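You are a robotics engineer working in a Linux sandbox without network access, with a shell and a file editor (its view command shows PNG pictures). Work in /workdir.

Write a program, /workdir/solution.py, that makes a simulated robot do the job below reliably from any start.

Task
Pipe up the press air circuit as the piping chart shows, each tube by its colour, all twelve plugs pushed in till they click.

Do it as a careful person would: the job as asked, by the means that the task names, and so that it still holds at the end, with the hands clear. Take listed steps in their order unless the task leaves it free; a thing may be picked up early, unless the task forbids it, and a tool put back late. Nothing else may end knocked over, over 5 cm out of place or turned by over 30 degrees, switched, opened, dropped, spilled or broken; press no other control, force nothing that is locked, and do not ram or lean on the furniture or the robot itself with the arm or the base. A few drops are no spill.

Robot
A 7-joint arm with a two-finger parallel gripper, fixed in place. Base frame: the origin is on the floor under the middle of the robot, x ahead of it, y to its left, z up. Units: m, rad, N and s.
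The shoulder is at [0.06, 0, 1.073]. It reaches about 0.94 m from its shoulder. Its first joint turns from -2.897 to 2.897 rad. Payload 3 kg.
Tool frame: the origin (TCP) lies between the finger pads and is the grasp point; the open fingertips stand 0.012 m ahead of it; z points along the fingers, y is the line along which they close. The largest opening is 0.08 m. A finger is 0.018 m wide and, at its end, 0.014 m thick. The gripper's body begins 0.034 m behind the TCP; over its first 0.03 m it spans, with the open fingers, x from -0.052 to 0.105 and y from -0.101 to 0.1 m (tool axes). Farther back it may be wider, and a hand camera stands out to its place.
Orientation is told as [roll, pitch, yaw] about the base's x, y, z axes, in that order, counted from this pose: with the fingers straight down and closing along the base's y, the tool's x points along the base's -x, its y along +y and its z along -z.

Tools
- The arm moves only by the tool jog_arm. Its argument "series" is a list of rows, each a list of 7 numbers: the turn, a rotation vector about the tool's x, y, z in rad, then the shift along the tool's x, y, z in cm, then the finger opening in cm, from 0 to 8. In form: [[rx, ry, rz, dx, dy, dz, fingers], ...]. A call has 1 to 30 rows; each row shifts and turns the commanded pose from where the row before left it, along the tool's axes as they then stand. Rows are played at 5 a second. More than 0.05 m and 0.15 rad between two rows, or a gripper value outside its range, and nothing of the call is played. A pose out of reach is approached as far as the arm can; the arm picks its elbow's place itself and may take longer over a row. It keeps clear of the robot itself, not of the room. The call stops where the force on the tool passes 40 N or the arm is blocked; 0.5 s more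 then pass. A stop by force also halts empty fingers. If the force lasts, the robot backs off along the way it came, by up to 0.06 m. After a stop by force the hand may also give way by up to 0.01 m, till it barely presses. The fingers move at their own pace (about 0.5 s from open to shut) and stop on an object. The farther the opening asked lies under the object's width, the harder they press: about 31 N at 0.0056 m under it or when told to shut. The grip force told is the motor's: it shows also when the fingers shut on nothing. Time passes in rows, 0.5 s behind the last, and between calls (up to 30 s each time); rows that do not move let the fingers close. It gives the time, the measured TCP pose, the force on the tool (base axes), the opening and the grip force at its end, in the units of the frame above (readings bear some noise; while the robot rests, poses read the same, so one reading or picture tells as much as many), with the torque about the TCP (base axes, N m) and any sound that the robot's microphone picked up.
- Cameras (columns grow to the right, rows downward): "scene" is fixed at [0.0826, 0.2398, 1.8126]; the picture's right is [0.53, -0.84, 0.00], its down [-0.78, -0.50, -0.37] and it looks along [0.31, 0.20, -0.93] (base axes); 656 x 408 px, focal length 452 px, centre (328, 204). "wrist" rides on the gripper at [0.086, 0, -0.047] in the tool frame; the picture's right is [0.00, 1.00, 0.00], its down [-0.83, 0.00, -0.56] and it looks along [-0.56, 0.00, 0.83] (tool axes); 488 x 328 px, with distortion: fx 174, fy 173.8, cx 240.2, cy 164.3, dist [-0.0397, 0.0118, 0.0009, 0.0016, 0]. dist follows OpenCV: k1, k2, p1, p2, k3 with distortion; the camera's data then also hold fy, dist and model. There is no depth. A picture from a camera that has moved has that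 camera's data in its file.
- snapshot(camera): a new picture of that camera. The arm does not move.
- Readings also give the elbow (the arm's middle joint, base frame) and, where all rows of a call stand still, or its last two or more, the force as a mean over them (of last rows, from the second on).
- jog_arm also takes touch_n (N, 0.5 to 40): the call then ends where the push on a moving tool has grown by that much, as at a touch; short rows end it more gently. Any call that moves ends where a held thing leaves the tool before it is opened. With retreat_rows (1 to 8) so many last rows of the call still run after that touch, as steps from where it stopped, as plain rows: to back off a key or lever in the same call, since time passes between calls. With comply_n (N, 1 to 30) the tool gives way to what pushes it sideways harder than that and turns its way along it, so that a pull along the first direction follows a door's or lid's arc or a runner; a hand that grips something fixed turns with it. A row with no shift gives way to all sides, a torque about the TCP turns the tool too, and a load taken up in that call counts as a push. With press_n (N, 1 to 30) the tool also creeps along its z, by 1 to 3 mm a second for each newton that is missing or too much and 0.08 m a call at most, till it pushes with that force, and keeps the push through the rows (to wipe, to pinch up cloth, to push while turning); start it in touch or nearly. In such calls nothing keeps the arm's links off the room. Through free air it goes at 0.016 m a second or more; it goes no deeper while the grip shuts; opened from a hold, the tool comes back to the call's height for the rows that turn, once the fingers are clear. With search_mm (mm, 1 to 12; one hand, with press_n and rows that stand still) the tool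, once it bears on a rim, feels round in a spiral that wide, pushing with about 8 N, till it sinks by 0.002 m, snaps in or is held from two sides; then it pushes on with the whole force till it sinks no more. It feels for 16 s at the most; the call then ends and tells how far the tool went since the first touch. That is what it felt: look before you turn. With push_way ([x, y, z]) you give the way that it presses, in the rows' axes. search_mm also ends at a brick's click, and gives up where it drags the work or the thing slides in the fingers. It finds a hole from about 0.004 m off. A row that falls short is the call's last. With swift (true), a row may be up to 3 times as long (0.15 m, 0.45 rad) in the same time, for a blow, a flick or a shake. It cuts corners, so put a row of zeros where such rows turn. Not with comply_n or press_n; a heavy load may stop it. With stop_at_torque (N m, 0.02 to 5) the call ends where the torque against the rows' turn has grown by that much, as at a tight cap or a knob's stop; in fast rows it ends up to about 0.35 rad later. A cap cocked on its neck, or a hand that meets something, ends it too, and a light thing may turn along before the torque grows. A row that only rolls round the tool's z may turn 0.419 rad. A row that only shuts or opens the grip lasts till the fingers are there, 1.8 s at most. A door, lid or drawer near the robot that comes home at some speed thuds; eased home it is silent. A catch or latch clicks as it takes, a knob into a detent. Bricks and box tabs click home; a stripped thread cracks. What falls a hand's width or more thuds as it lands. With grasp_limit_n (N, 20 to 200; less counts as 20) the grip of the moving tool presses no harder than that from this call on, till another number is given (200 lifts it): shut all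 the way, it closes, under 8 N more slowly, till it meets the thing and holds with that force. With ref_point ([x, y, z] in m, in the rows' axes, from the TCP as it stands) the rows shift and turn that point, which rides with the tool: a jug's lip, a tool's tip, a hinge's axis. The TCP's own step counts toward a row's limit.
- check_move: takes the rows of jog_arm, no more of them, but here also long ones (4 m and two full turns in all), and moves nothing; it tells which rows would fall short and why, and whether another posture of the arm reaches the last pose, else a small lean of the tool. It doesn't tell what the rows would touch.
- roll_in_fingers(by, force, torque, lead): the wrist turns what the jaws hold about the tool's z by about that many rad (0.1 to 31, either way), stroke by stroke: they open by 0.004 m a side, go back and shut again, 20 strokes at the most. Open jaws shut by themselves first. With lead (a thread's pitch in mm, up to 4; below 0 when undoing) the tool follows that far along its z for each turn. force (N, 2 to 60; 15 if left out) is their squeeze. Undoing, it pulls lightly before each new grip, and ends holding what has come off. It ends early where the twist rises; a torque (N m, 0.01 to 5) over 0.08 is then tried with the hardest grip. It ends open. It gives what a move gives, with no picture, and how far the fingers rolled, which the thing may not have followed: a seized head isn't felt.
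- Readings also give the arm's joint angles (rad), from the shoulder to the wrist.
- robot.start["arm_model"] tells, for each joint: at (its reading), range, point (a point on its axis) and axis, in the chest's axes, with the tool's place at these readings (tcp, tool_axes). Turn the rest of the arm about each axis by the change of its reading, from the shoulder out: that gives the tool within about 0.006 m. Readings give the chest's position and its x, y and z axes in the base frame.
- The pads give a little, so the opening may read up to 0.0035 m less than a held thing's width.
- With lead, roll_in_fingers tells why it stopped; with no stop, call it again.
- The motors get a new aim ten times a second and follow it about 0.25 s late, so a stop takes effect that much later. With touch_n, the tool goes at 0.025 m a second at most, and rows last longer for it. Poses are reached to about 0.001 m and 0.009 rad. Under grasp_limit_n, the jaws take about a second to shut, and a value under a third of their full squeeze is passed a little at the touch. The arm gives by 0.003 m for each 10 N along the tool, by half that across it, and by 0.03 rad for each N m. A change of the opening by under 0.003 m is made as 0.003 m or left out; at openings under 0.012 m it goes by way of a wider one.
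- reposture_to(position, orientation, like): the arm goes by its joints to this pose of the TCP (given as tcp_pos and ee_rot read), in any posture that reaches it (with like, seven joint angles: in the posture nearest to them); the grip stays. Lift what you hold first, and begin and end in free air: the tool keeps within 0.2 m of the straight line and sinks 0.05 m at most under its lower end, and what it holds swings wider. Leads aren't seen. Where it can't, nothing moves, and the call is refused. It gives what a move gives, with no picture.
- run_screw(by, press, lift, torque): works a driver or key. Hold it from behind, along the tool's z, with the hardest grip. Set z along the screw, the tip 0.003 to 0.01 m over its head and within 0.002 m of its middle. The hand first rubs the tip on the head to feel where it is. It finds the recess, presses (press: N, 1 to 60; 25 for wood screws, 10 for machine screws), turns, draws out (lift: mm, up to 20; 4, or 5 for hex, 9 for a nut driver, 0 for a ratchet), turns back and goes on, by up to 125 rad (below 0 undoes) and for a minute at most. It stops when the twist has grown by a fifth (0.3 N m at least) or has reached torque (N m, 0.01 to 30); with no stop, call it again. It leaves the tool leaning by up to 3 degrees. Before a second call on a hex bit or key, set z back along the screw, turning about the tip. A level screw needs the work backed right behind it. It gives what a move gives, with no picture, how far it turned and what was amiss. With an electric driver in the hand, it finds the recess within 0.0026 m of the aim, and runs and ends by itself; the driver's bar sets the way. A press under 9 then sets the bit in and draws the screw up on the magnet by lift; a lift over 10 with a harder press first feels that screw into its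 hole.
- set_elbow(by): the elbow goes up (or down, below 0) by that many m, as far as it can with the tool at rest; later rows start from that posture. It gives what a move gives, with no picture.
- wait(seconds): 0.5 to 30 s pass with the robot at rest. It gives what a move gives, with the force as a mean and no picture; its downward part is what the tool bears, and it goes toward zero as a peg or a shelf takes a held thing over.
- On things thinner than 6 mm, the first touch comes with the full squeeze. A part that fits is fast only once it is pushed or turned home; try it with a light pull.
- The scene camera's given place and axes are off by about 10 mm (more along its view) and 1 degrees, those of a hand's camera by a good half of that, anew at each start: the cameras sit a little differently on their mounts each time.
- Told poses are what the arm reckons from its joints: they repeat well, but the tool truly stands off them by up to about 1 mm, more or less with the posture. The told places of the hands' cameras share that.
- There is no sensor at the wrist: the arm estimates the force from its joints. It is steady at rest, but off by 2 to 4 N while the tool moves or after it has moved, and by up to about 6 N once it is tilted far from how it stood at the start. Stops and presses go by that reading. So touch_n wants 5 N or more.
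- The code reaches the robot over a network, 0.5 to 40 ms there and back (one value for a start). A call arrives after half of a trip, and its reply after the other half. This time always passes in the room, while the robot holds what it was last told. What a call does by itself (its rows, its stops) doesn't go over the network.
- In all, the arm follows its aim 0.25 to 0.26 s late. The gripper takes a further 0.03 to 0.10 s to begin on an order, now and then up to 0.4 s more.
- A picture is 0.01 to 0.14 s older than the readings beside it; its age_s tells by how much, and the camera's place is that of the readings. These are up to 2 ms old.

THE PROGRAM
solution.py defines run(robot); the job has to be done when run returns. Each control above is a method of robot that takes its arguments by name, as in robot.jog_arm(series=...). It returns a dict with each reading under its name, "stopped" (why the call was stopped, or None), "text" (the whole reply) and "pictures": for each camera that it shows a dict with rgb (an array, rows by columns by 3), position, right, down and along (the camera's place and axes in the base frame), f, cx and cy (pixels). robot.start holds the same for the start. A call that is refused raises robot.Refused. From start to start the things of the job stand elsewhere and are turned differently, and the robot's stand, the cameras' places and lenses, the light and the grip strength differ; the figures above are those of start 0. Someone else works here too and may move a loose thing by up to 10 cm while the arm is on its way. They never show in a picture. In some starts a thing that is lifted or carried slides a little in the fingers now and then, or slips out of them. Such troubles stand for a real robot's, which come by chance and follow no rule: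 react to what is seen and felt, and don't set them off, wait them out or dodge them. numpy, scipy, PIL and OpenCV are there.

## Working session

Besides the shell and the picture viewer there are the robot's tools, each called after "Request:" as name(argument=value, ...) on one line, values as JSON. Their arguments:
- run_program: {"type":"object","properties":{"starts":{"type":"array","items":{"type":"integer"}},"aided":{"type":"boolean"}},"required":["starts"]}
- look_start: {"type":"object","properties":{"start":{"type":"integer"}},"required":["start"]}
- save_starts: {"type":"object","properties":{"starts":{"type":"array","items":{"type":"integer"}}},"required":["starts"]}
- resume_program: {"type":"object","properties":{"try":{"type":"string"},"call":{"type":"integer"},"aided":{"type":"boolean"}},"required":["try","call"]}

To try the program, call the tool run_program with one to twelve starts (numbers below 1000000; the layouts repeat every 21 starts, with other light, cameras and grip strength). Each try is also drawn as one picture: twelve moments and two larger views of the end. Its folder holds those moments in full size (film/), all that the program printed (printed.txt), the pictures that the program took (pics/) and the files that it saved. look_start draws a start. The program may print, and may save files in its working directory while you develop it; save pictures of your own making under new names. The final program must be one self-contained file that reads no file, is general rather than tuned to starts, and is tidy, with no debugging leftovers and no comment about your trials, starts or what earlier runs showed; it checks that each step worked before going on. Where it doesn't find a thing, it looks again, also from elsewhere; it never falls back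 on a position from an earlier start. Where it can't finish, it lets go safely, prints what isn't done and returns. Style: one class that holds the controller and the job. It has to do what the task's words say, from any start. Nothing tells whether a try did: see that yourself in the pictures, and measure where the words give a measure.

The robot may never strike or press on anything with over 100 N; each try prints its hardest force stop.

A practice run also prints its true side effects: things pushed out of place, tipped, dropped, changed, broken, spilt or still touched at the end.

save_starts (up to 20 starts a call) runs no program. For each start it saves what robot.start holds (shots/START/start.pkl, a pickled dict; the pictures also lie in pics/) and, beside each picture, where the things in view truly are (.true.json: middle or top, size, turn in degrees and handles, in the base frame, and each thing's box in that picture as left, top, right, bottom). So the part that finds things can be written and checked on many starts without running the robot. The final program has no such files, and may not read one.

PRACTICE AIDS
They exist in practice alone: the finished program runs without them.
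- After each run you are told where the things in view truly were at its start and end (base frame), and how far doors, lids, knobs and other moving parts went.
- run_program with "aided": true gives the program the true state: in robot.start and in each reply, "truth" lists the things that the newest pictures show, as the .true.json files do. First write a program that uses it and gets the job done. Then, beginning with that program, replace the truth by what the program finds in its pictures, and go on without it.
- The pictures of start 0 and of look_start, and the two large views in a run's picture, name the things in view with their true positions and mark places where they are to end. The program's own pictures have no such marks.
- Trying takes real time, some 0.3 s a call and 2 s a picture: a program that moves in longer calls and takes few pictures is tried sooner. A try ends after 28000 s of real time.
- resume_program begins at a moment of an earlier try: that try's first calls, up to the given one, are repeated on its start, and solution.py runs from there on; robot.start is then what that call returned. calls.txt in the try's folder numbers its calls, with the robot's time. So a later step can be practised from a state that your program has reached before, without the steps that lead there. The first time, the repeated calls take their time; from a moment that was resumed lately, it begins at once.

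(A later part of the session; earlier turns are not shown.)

View /workdir/v/m0.png

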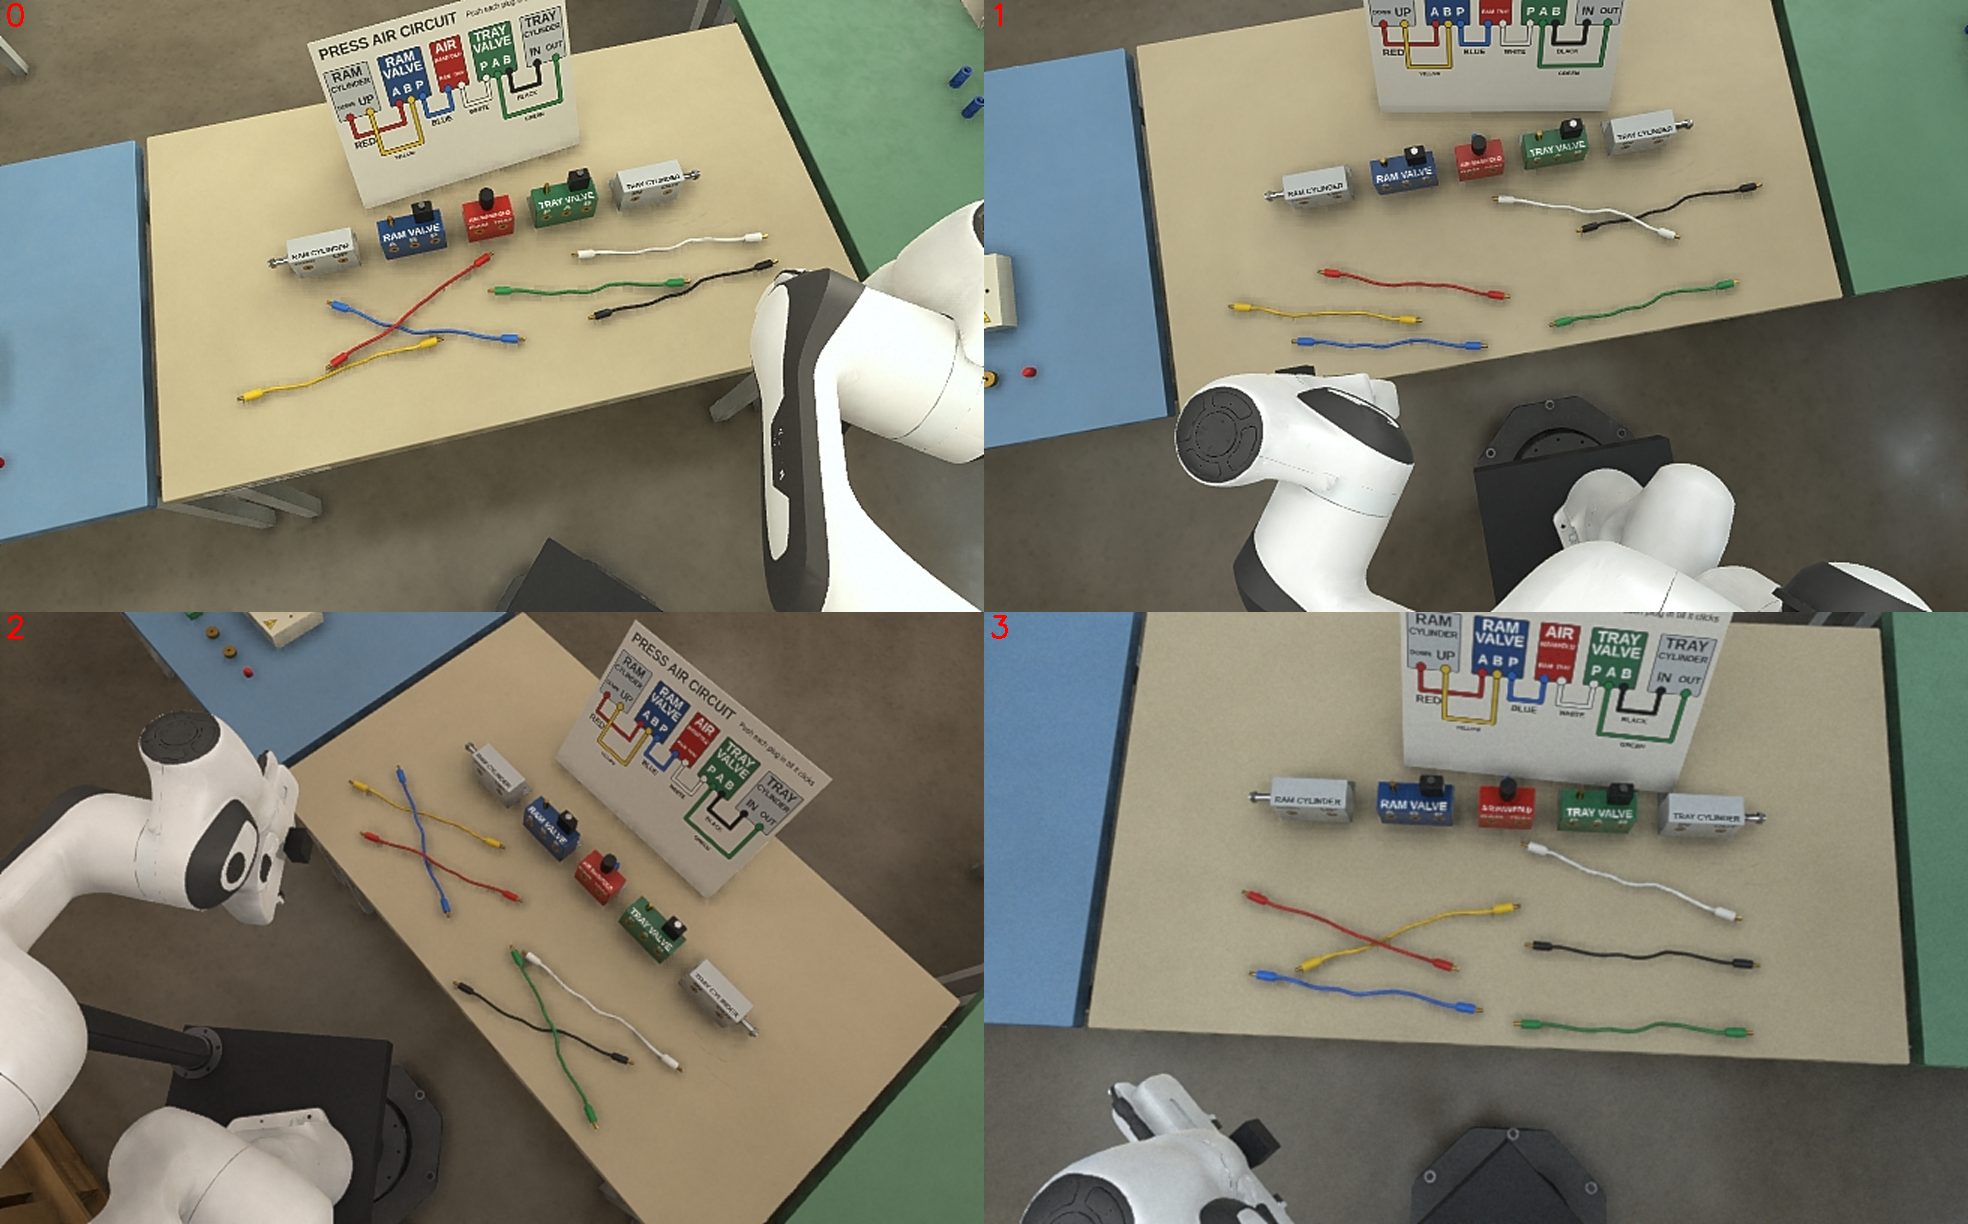

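View /workdir/v/m4.png

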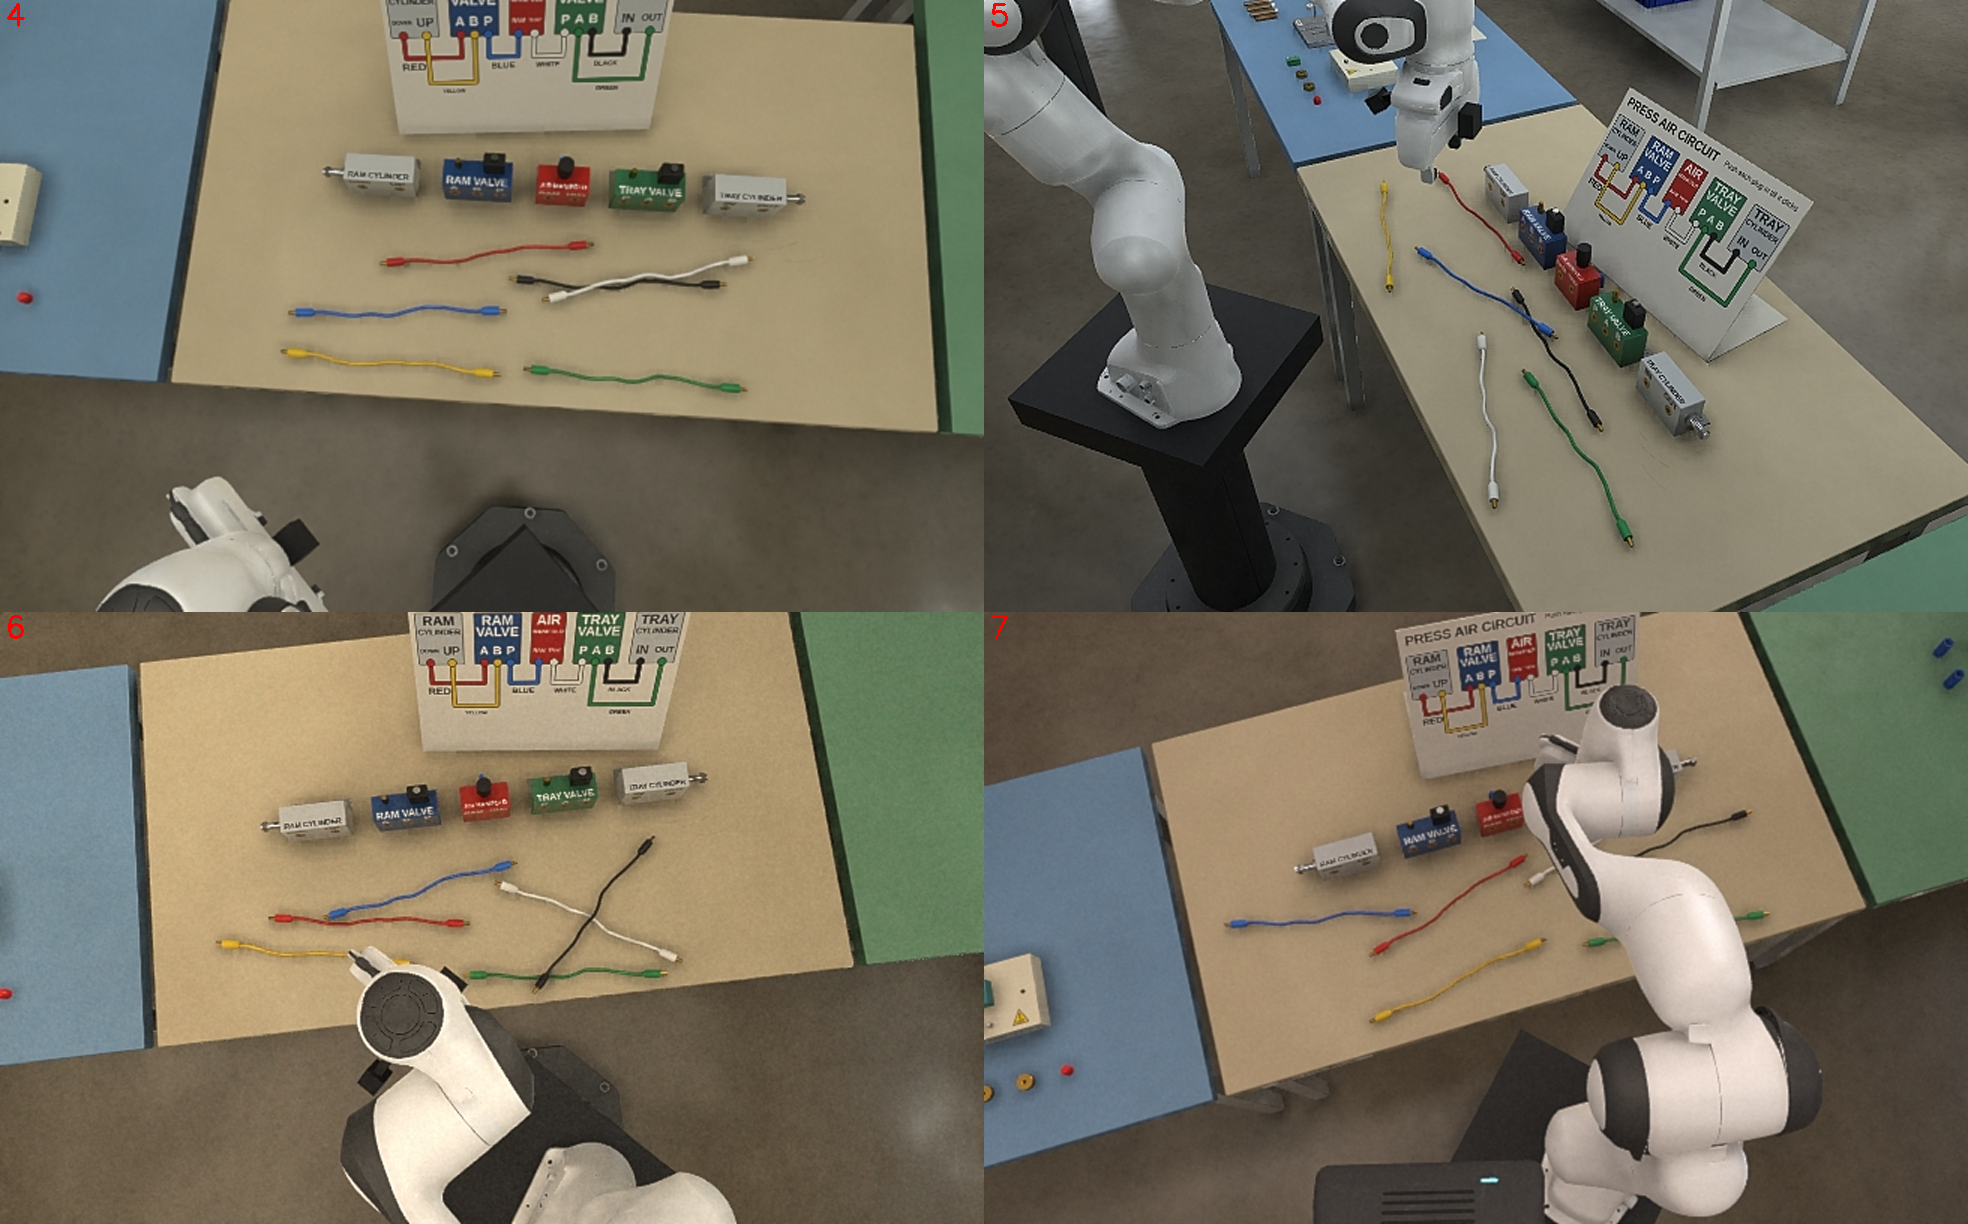

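View /workdir/v/m8.png

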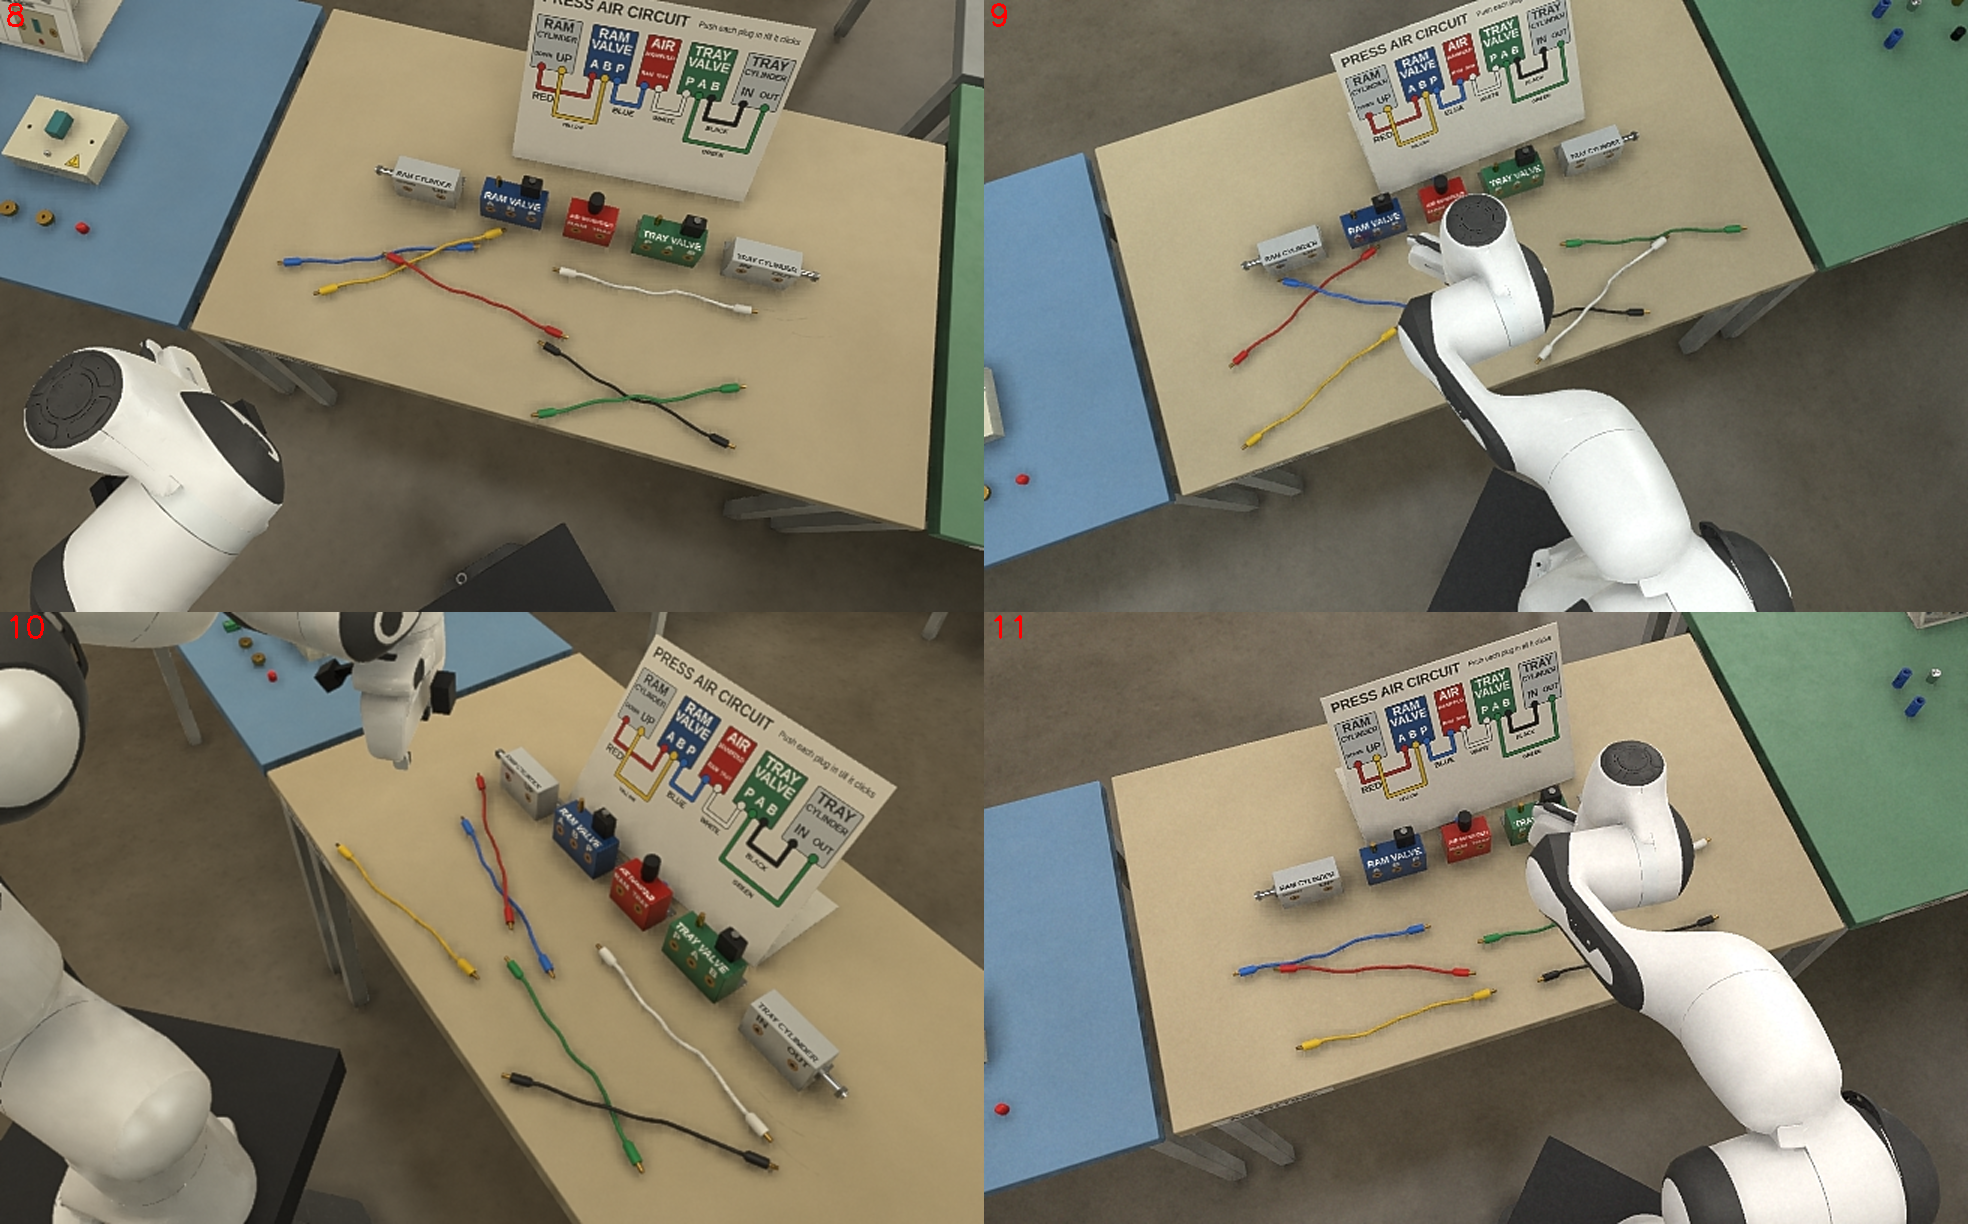

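View /workdir/v/m12.png

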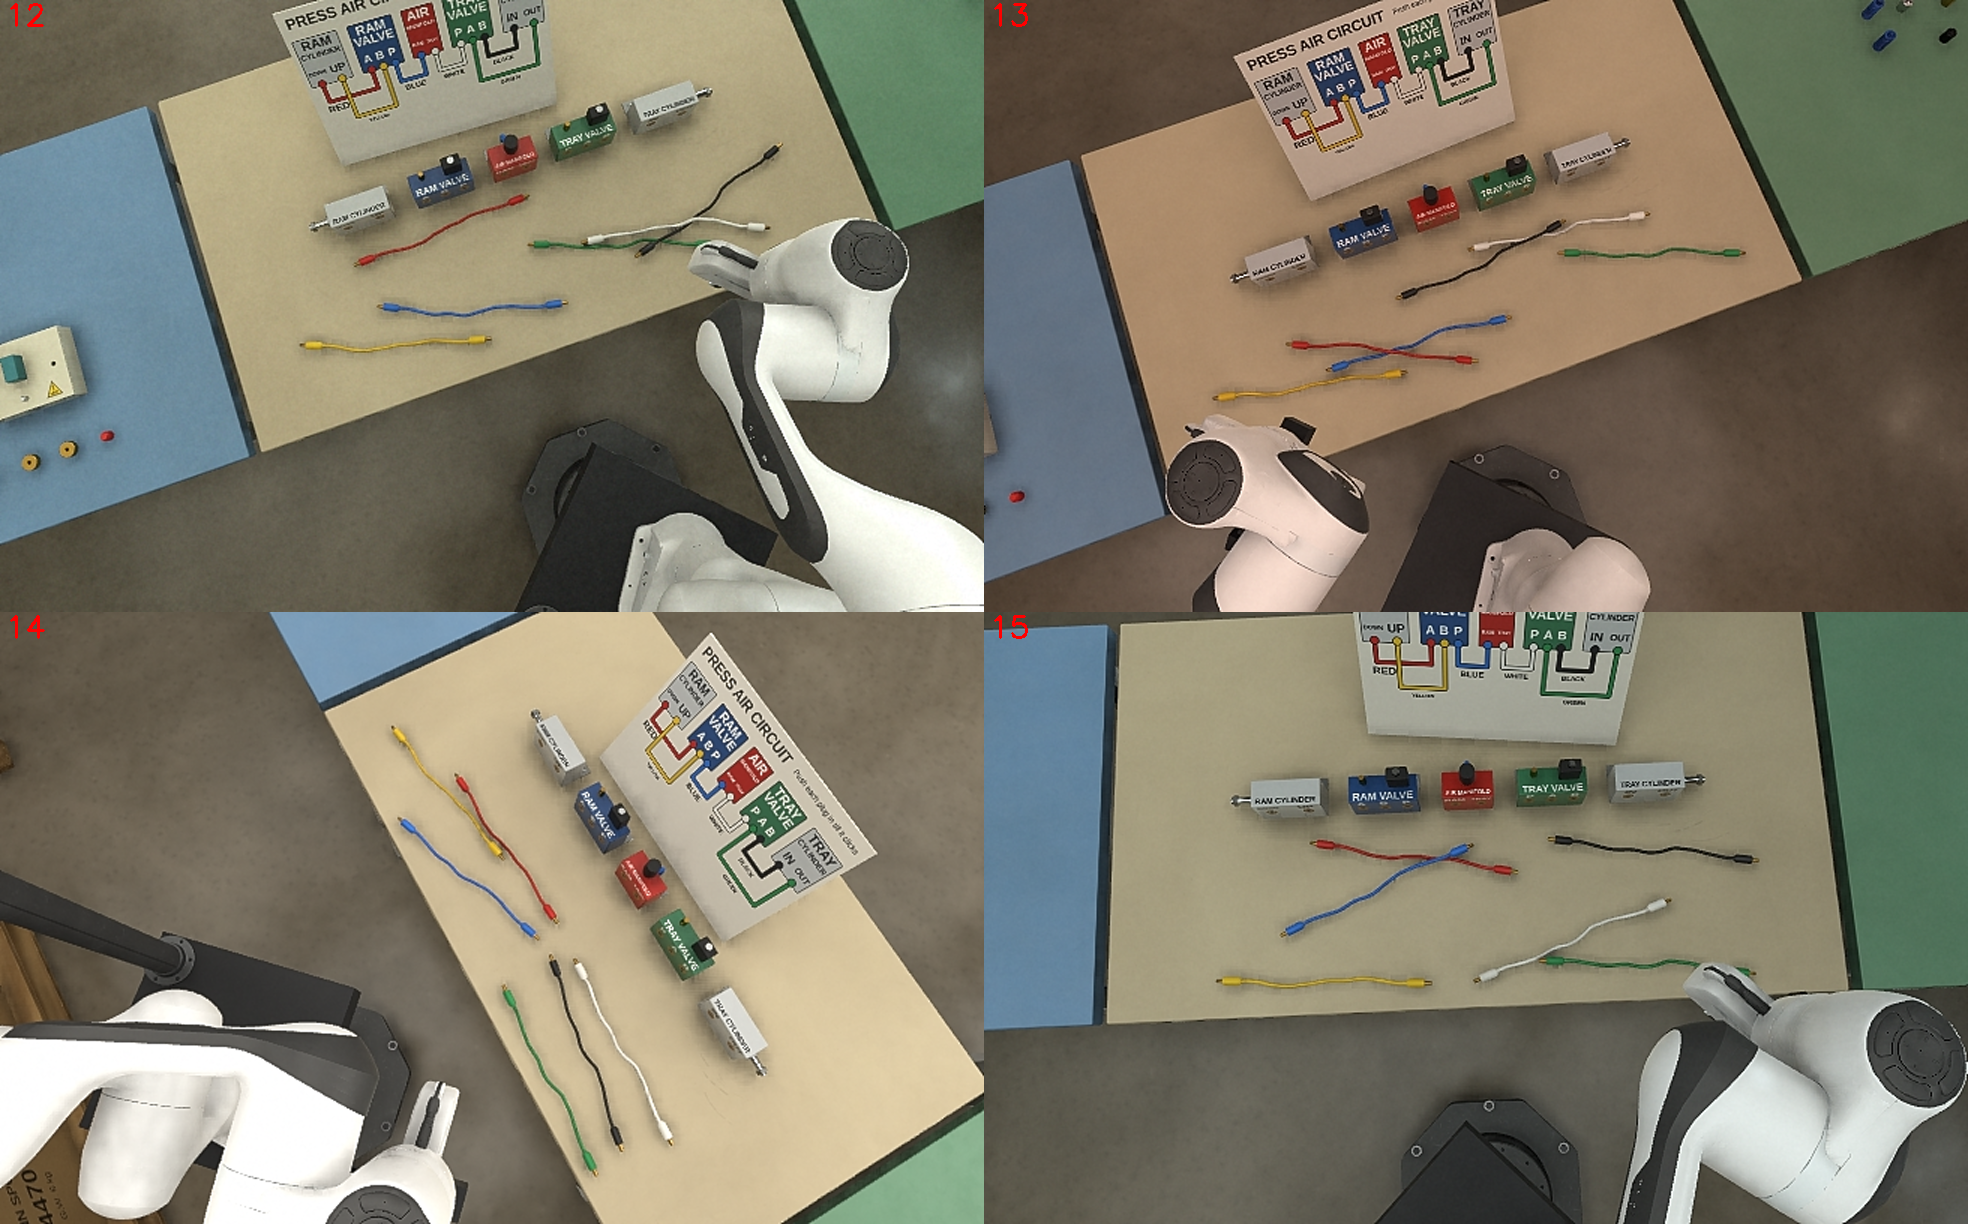

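View /workdir/v/m16.png

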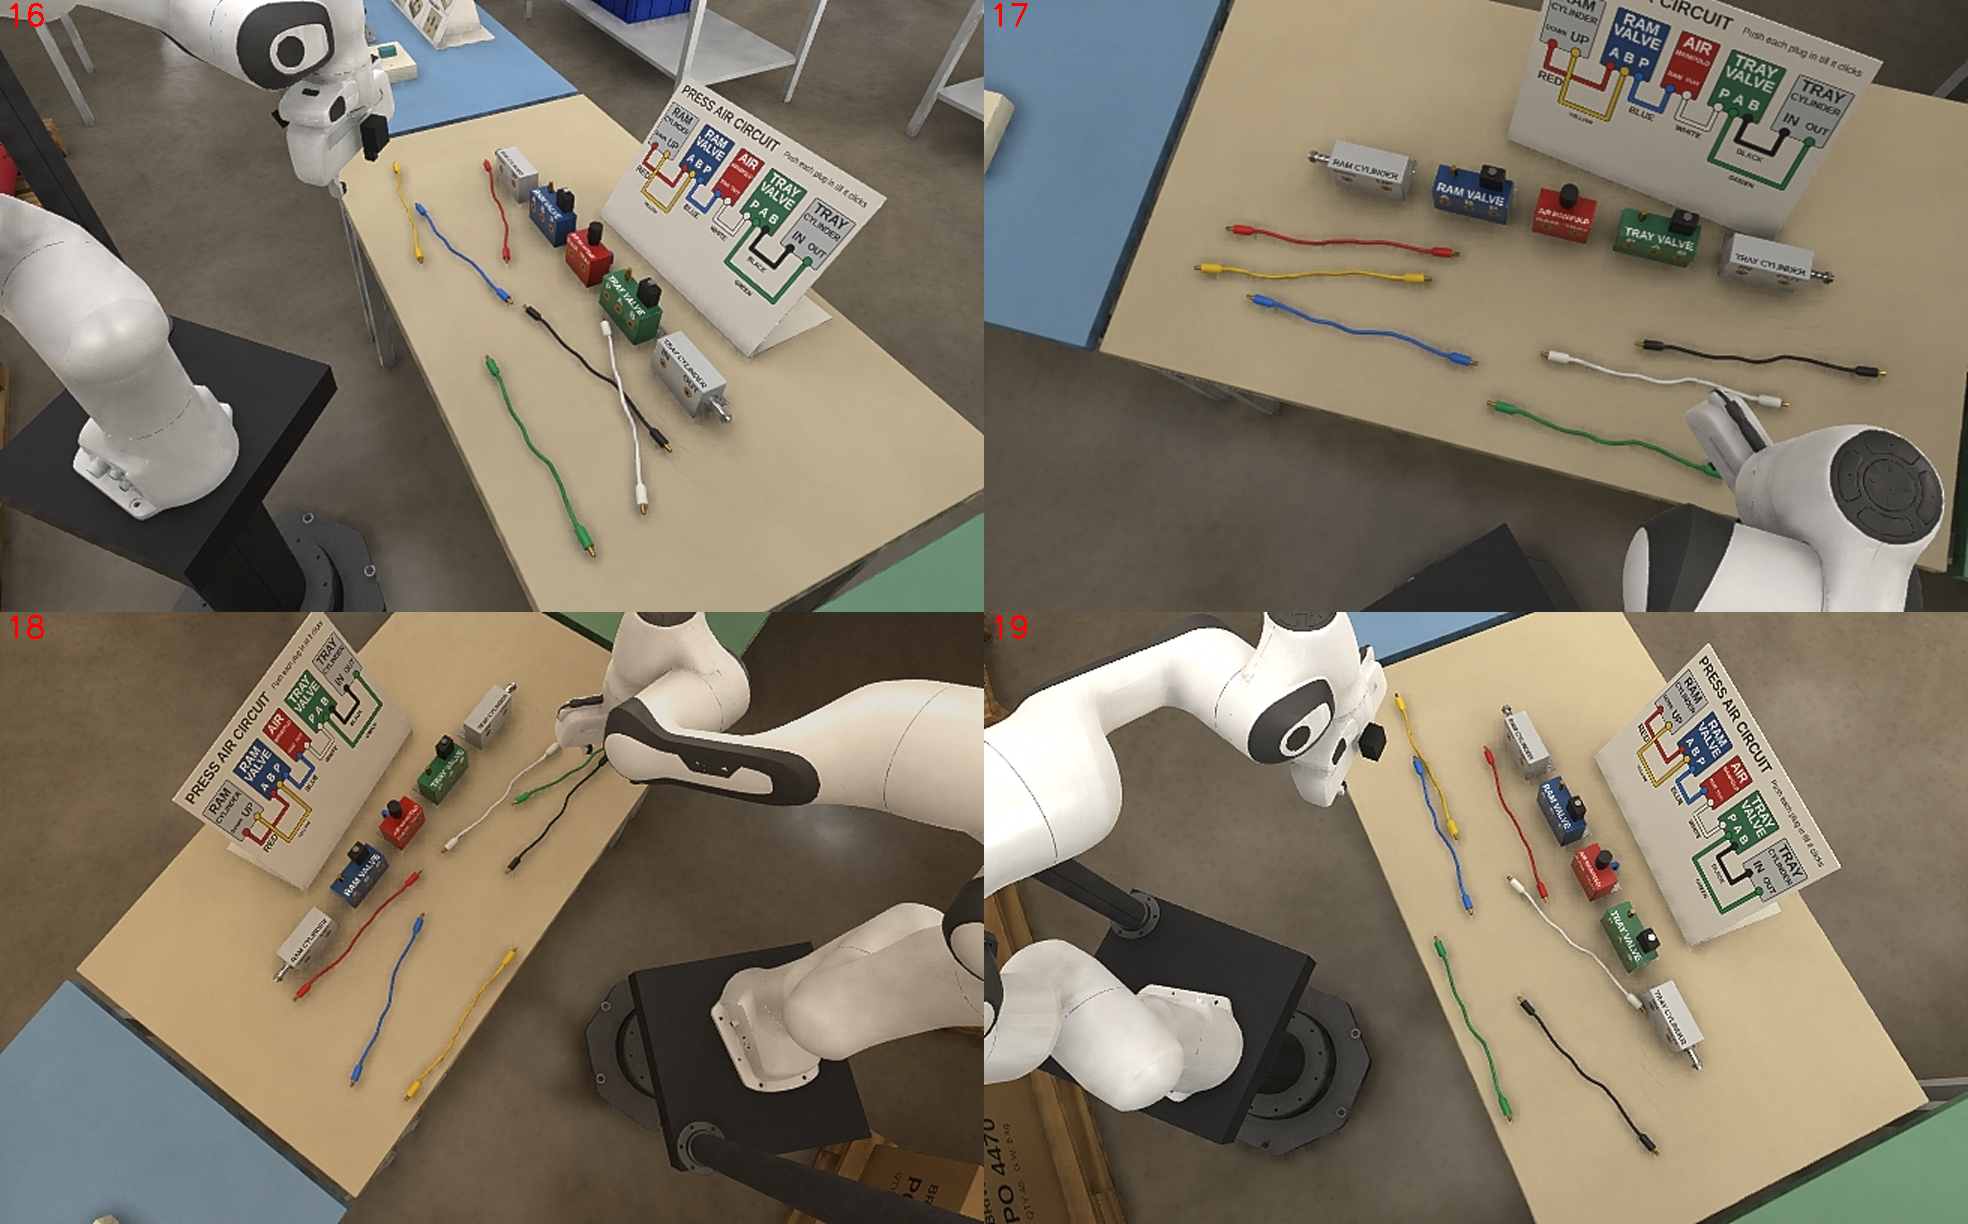

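```bash
cd /workdir; python3 -c "
import json
names=set()
for s in range(20):
  for c in ['scene','wrist']:
    d=json.load(open(f'shots/{s}/pics/000_{c}.true.json'))
    for t in d['things']: names.add(t['name'])
print(names)
d=json.load(open(f'shots/5/pics/000_scene.true.json'))
for t in d['things']: print(t)
"
```

```text
{'yellow plug', 'white air tube', 'red air tube', 'green plug', 'black air tube', 'white plug', 'green air tube', 'yellow air tube', 'black plug', 'blue air tube', 'blue plug', 'red plug'}
{'name': 'yellow air tube', 'centre': [0.172, 0.465, 0.744], 'corners': [[0.109, 0.585, 0.747], [0.109, 0.585, 0.747], [0.234, 0.345, 0.747], [0.234, 0.345, 0.747]], 'top_z': 0.747, 'box': [264, 128, 273, 183]}
{'name': 'yellow plug', 'centre': [0.101, 0.601, 0.747], 'size': [0.014, 0.014, 0.041], 'yaw': -154.0, 'tilt': 90, 'foot_top_z': [0.74, 0.754], 'box': [264, 121, 269, 129]}
{'name': 'yellow plug', 'centre': [0.243, 0.329, 0.747], 'size': [0.014, 0.014, 0.041], 'yaw': 28.0, 'tilt': 90, 'foot_top_z': [0.74, 0.754], 'box': [268, 183, 273, 195]}
{'name': 'blue air tube', 'centre': [0.404, 0.375, 0.745], 'corners': [[0.528, 0.323, 0.748], [0.279, 0.427, 0.747], [0.279, 0.427, 0.747], [0.528, 0.323, 0.748]], 'top_z': 0.75, 'box': [297, 171, 370, 217]}
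{'name': 'blue plug', 'centre': [0.262, 0.434, 0.747], 'size': [0.014, 0.014, 0.041], 'yaw': -113.0, 'tilt': 90, 'foot_top_z': [0.739, 0.755], 'box': [287, 164, 299, 173]}
{'name': 'blue plug', 'centre': [0.546, 0.316, 0.747], 'size': [0.014, 0.014, 0.041], 'yaw': 51.0, 'tilt': 86, 'foot_top_z': [0.738, 0.757], 'box': [369, 215, 383, 226]}
{'name': 'red air tube', 'centre': [0.317, 0.581, 0.744], 'corners': [[0.421, 0.494, 0.747], [0.214, 0.667, 0.747], [0.214, 0.667, 0.747], [0.421, 0.494, 0.747]], 'top_z': 0.747, 'box': [308, 121, 352, 168]}
{'name': 'red plug', 'centre': [0.2, 0.679, 0.747], 'size': [0.014, 0.014, 0.041], 'yaw': -131.0, 'tilt': 90, 'foot_top_z': [0.74, 0.754], 'box': [302, 114, 310, 123]}
{'name': 'red plug', 'centre': [0.435, 0.482, 0.747], 'size': [0.014, 0.014, 0.041], 'yaw': 50.0, 'tilt': 90, 'foot_top_z': [0.74, 0.754], 'box': [351, 167, 361, 177]}
{'name': 'green air tube', 'centre': [0.661, 0.097, 0.744], 'corners': [[0.749, -0.004, 0.747], [0.564, 0.192, 0.747], [0.564, 0.192, 0.747], [0.749, -0.004, 0.747]], 'top_z': 0.747, 'box': [367, 257, 424, 347]}
{'name': 'green plug', 'centre': [0.55, 0.204, 0.747], 'size': [0.014, 0.014, 0.041], 'yaw': 138.0, 'tilt': 90, 'foot_top_z': [0.74, 0.754], 'box': [359, 246, 370, 259]}
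{'name': 'green plug', 'centre': [0.761, -0.019, 0.747], 'size': [0.014, 0.014, 0.041], 'yaw': -174.0, 'tilt': 90, 'foot_top_z': [0.74, 0.754], 'box': [421, 346, 433, 365]}
{'name': 'black air tube', 'centre': [0.57, 0.271, 0.744], 'corners': [[0.479, 0.371, 0.747], [0.479, 0.371, 0.747], [0.659, 0.17, 0.747], [0.659, 0.17, 0.747]], 'top_z': 0.747, 'box': [358, 201, 404, 274]}
{'name': 'black plug', 'centre': [0.466, 0.384, 0.747], 'size': [0.014, 0.014, 0.041], 'yaw': 77.0, 'tilt': 90, 'foot_top_z': [0.74, 0.754], 'box': [351, 191, 360, 203]}
{'name': 'black plug', 'centre': [0.672, 0.156, 0.747], 'size': [0.014, 0.014, 0.041], 'yaw': -140.0, 'tilt': 90, 'foot_top_z': [0.74, 0.754], 'box': [402, 273, 413, 288]}
{'name': 'white air tube', 'centre': [0.512, 0.114, 0.744], 'corners': [[0.457, 0.237, 0.747], [0.457, 0.237, 0.747], [0.566, -0.01, 0.747], [0.566, -0.01, 0.747]], 'top_z': 0.747, 'box': [330, 232, 342, 322]}
```

```bash
cd /workdir; mkdir -p dev; cat > dev/util.py <<'E'
import cv2,numpy as np,pickle,json
def load(s): return pickle.load(open(f'/workdir/shots/{s}/start.pkl','rb'))
def ray(p,u,v):
    d=p['along']+p['right']*(u-p['cx'])/p['f']+p['down']*(v-p['cy'])/p['f']; return d
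def onplane(p,u,v,z):
    d=ray(p,u,v); return p['position']+d*(z-p['position'][2])/d[2]
E
python3 -c "
from dev.util import *
a=load(10)['pictures']['scene']['rgb'][70:340,310:600,::-1]
b=load(5)['pictures']['scene']['rgb'][50:320,320:550,::-1]
cv2.imwrite('v/a.png',cv2.resize(np.hstack([a,b]),None,fx=3.5,fy=3.5,interpolation=cv2.INTER_CUBIC))
p=load(0)['pictures']['scene']
for u,v in [(322,252),(412,230),(488,217),(563,203),(650,182)]: print(onplane(p,u/1.5,v/1.5,0.8))
for s in range(20):
    d=json.load(open(f'shots/{s}/pics/000_scene.true.json'))
    P=np.array([t['centre'] for t in d['things'] if 'plug' in t['name']])
    r=np.hypot(P[:,0]-0.06,P[:,1]); print(s,len(P),r.min().round(3),r.max().round(3),P[:,2].min(),P[:,2].max(), np.degrees(np.arctan2(P[:,1],P[:,0]-0.06)).min().round(),np.degrees(np.arctan2(P[:,1],P[:,0]-0.06)).max().round())
"
```

```text
[0.35451903 0.7461063  0.8       ]
[0.46834144 0.64330022 0.8       ]
[0.557779   0.54849756 0.8       ]
[0.64945574 0.45458214 0.8       ]
[0.76636094 0.34797129 0.8       ]
0 10 0.546 0.749 0.747 0.747 10.0 88.0
1 10 0.335 0.738 0.747 0.747 -40.0 51.0
2 10 0.39 0.751 0.747 0.748 14.0 92.0
3 10 0.396 0.737 0.747 0.747 13.0 90.0
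4 10 0.471 0.7 0.747 0.747 18.0 90.0
5 10 0.376 0.701 0.747 0.747 -2.0 86.0
6 10 0.343 0.737 0.747 0.752 21.0 96.0
7 10 0.348 0.757 0.747 0.747 -8.0 90.0
8 10 0.405 0.814 0.747 0.75 27.0 96.0
9 10 0.473 0.738 0.747 0.747 -0.0 94.0
10 10 0.405 0.78 0.747 0.747 15.0 91.0
11 10 0.477 0.806 0.747 0.747 12.0 86.0
12 10 0.49 0.77 0.747 0.747 12.0 87.0
13 10 0.383 0.675 0.747 0.747 -9.0 87.0
14 10 0.459 0.706 0.747 0.747 5.0 88.0
15 10 0.474 0.75 0.747 0.747 5.0 89.0
16 10 0.459 0.84 0.747 0.747 8.0 84.0
17 10 0.394 0.773 0.747 0.747 12.0 97.0
18 10 0.477 0.862 0.747 0.747 8.0 94.0
19 10 0.448 0.78 0.747 0.747 9.0 86.0
```

View /workdir/v/a.png

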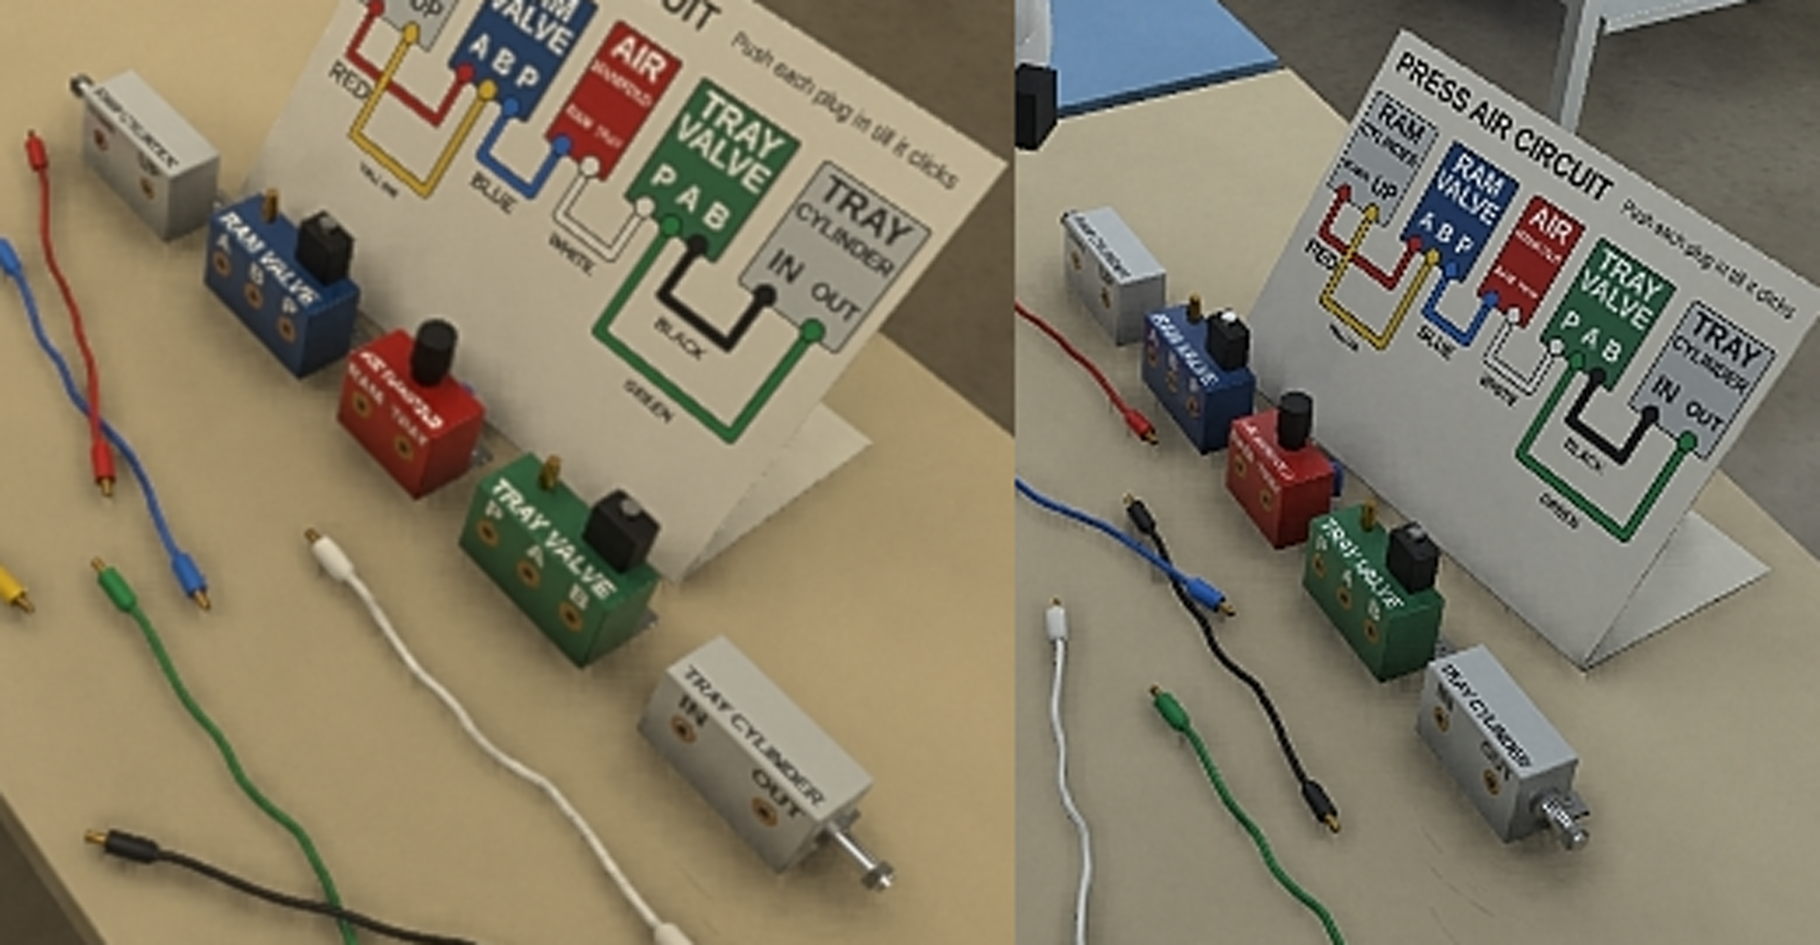

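```bash
cd /workdir; cat > dev/base.py <<'E'
import numpy as np, pickle, os
from scipy.spatial.transform import Rotation as Rot
R0=np.diag([-1.,1.,-1.])
def ori(yaw,tilt=0.,roll=0.):
    # fingers lean forward (along heading) by tilt
    return Rot.from_euler('z',yaw).as_matrix()@Rot.from_euler('x',roll).as_matrix()@Rot.from_euler('y',-tilt).as_matrix()@R0
class Arm:
    def __init__(s,robot):
        s.r=robot; s.last=robot.start; s.log=[]; s.open=8.0
        s.sync()
    def pose(s,d=None):
        d=d or s.last
        return np.array(d['tcp_pos']),Rot.from_euler('xyz',d['ee_rot']).as_matrix()@R0
    def sync(s): s.p,s.R=s.pose()
    def rows(s,p,R,step=0.045,turn=0.14,fing=None):
        fing=s.open if fing is None else fing
        rv=Rot.from_matrix(s.R.T@R).as_rotvec()
        n=max(1,int(np.ceil(max(np.linalg.norm(p-s.p)/step,np.linalg.norm(rv)/turn))))
        out=[]; Rc=s.R
        for i in range(n):
            out.append([*(rv/n),*(100*Rc.T@(p-s.p)/n),fing]); Rc=Rc@Rot.from_rotvec(rv/n).as_matrix()
        return [[float(x) for x in r] for r in out]
    def go(s,p,R=None,step=0.045,turn=0.14,hold=0,**kw):
        p=np.array(p,float); R=s.R if R is None else R
        rows=s.rows(p,R,step,turn)+[[0,0,0,0,0,0,s.open]]*hold
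        for i in range(0,len(rows),30):
            s.last=s.r.jog_arm(series=rows[i:i+30],**kw)
            if s.last['stopped']: break
        s.p,s.R=p,R
        pm,Rm=s.pose()
        print('go',p.round(4),'err',((pm-p)*1000).round(1),np.round(Rot.from_matrix(R.T@Rm).as_rotvec(),4),'F',s.last['wrist_force'],'w',s.last['gripper_width'],s.last['gripper_force'],s.last['stopped'],'t',s.last['time_s'], list(s.last.get('pictures',{})))
        if s.last['stopped']: print(s.last['text']); s.sync()
        return s.last
    def grip(s,w,n=3,**kw):
        s.open=w; s.last=s.r.jog_arm(series=[[0,0,0,0,0,0,w]]*n,**kw); print('grip',w,s.last['gripper_width'],s.last['gripper_force'],s.last['wrist_force']); return s.last
    def snap(s,cam='wrist'):
        d=s.r.snapshot(camera=cam); s.log.append(dict(d,pose=s.pose())); return d
    def save(s): pickle.dump(s.log,open('log.pkl','wb'))
E
cat > solution.py <<'E'
import sys,os,time
sys.path.insert(0,'/workdir/dev')
from base import *
def run(robot):
    print(os.getcwd(), dir(robot))
    a=Arm(robot)
    yaw=np.radians(46); n=np.array([np.cos(yaw),np.sin(yaw),0]); t=np.array([-n[1],n[0],0]); Z=np.array([0,0,1.])
    c=np.array([0.558,0.548,0.74])-0.025*n
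    t0=time.time()
    d=a.go(c-0.15*n+0.25*Z,ori(yaw)); print(d['text']); print(d.keys(), time.time()-t0)
    d=a.snap(); print(d['text'],d.keys(), time.time()-t0)
    for k in [0.26,0.13,0,-0.13,-0.26]:
        a.go(c-0.04*n+k*t+0.08*Z,ori(yaw,0.35)); a.snap()
    a.snap('scene')
    a.go(c-0.04*n+0.08*Z,ori(yaw,0.35))
    a.go(c-0.04*n+0.05*Z,ori(yaw,0.35)); a.snap(); a.snap('scene')
    a.grip(1.4); a.snap()
    a.grip(0); a.snap()
    a.save()
E

```

```text
(no output)
```

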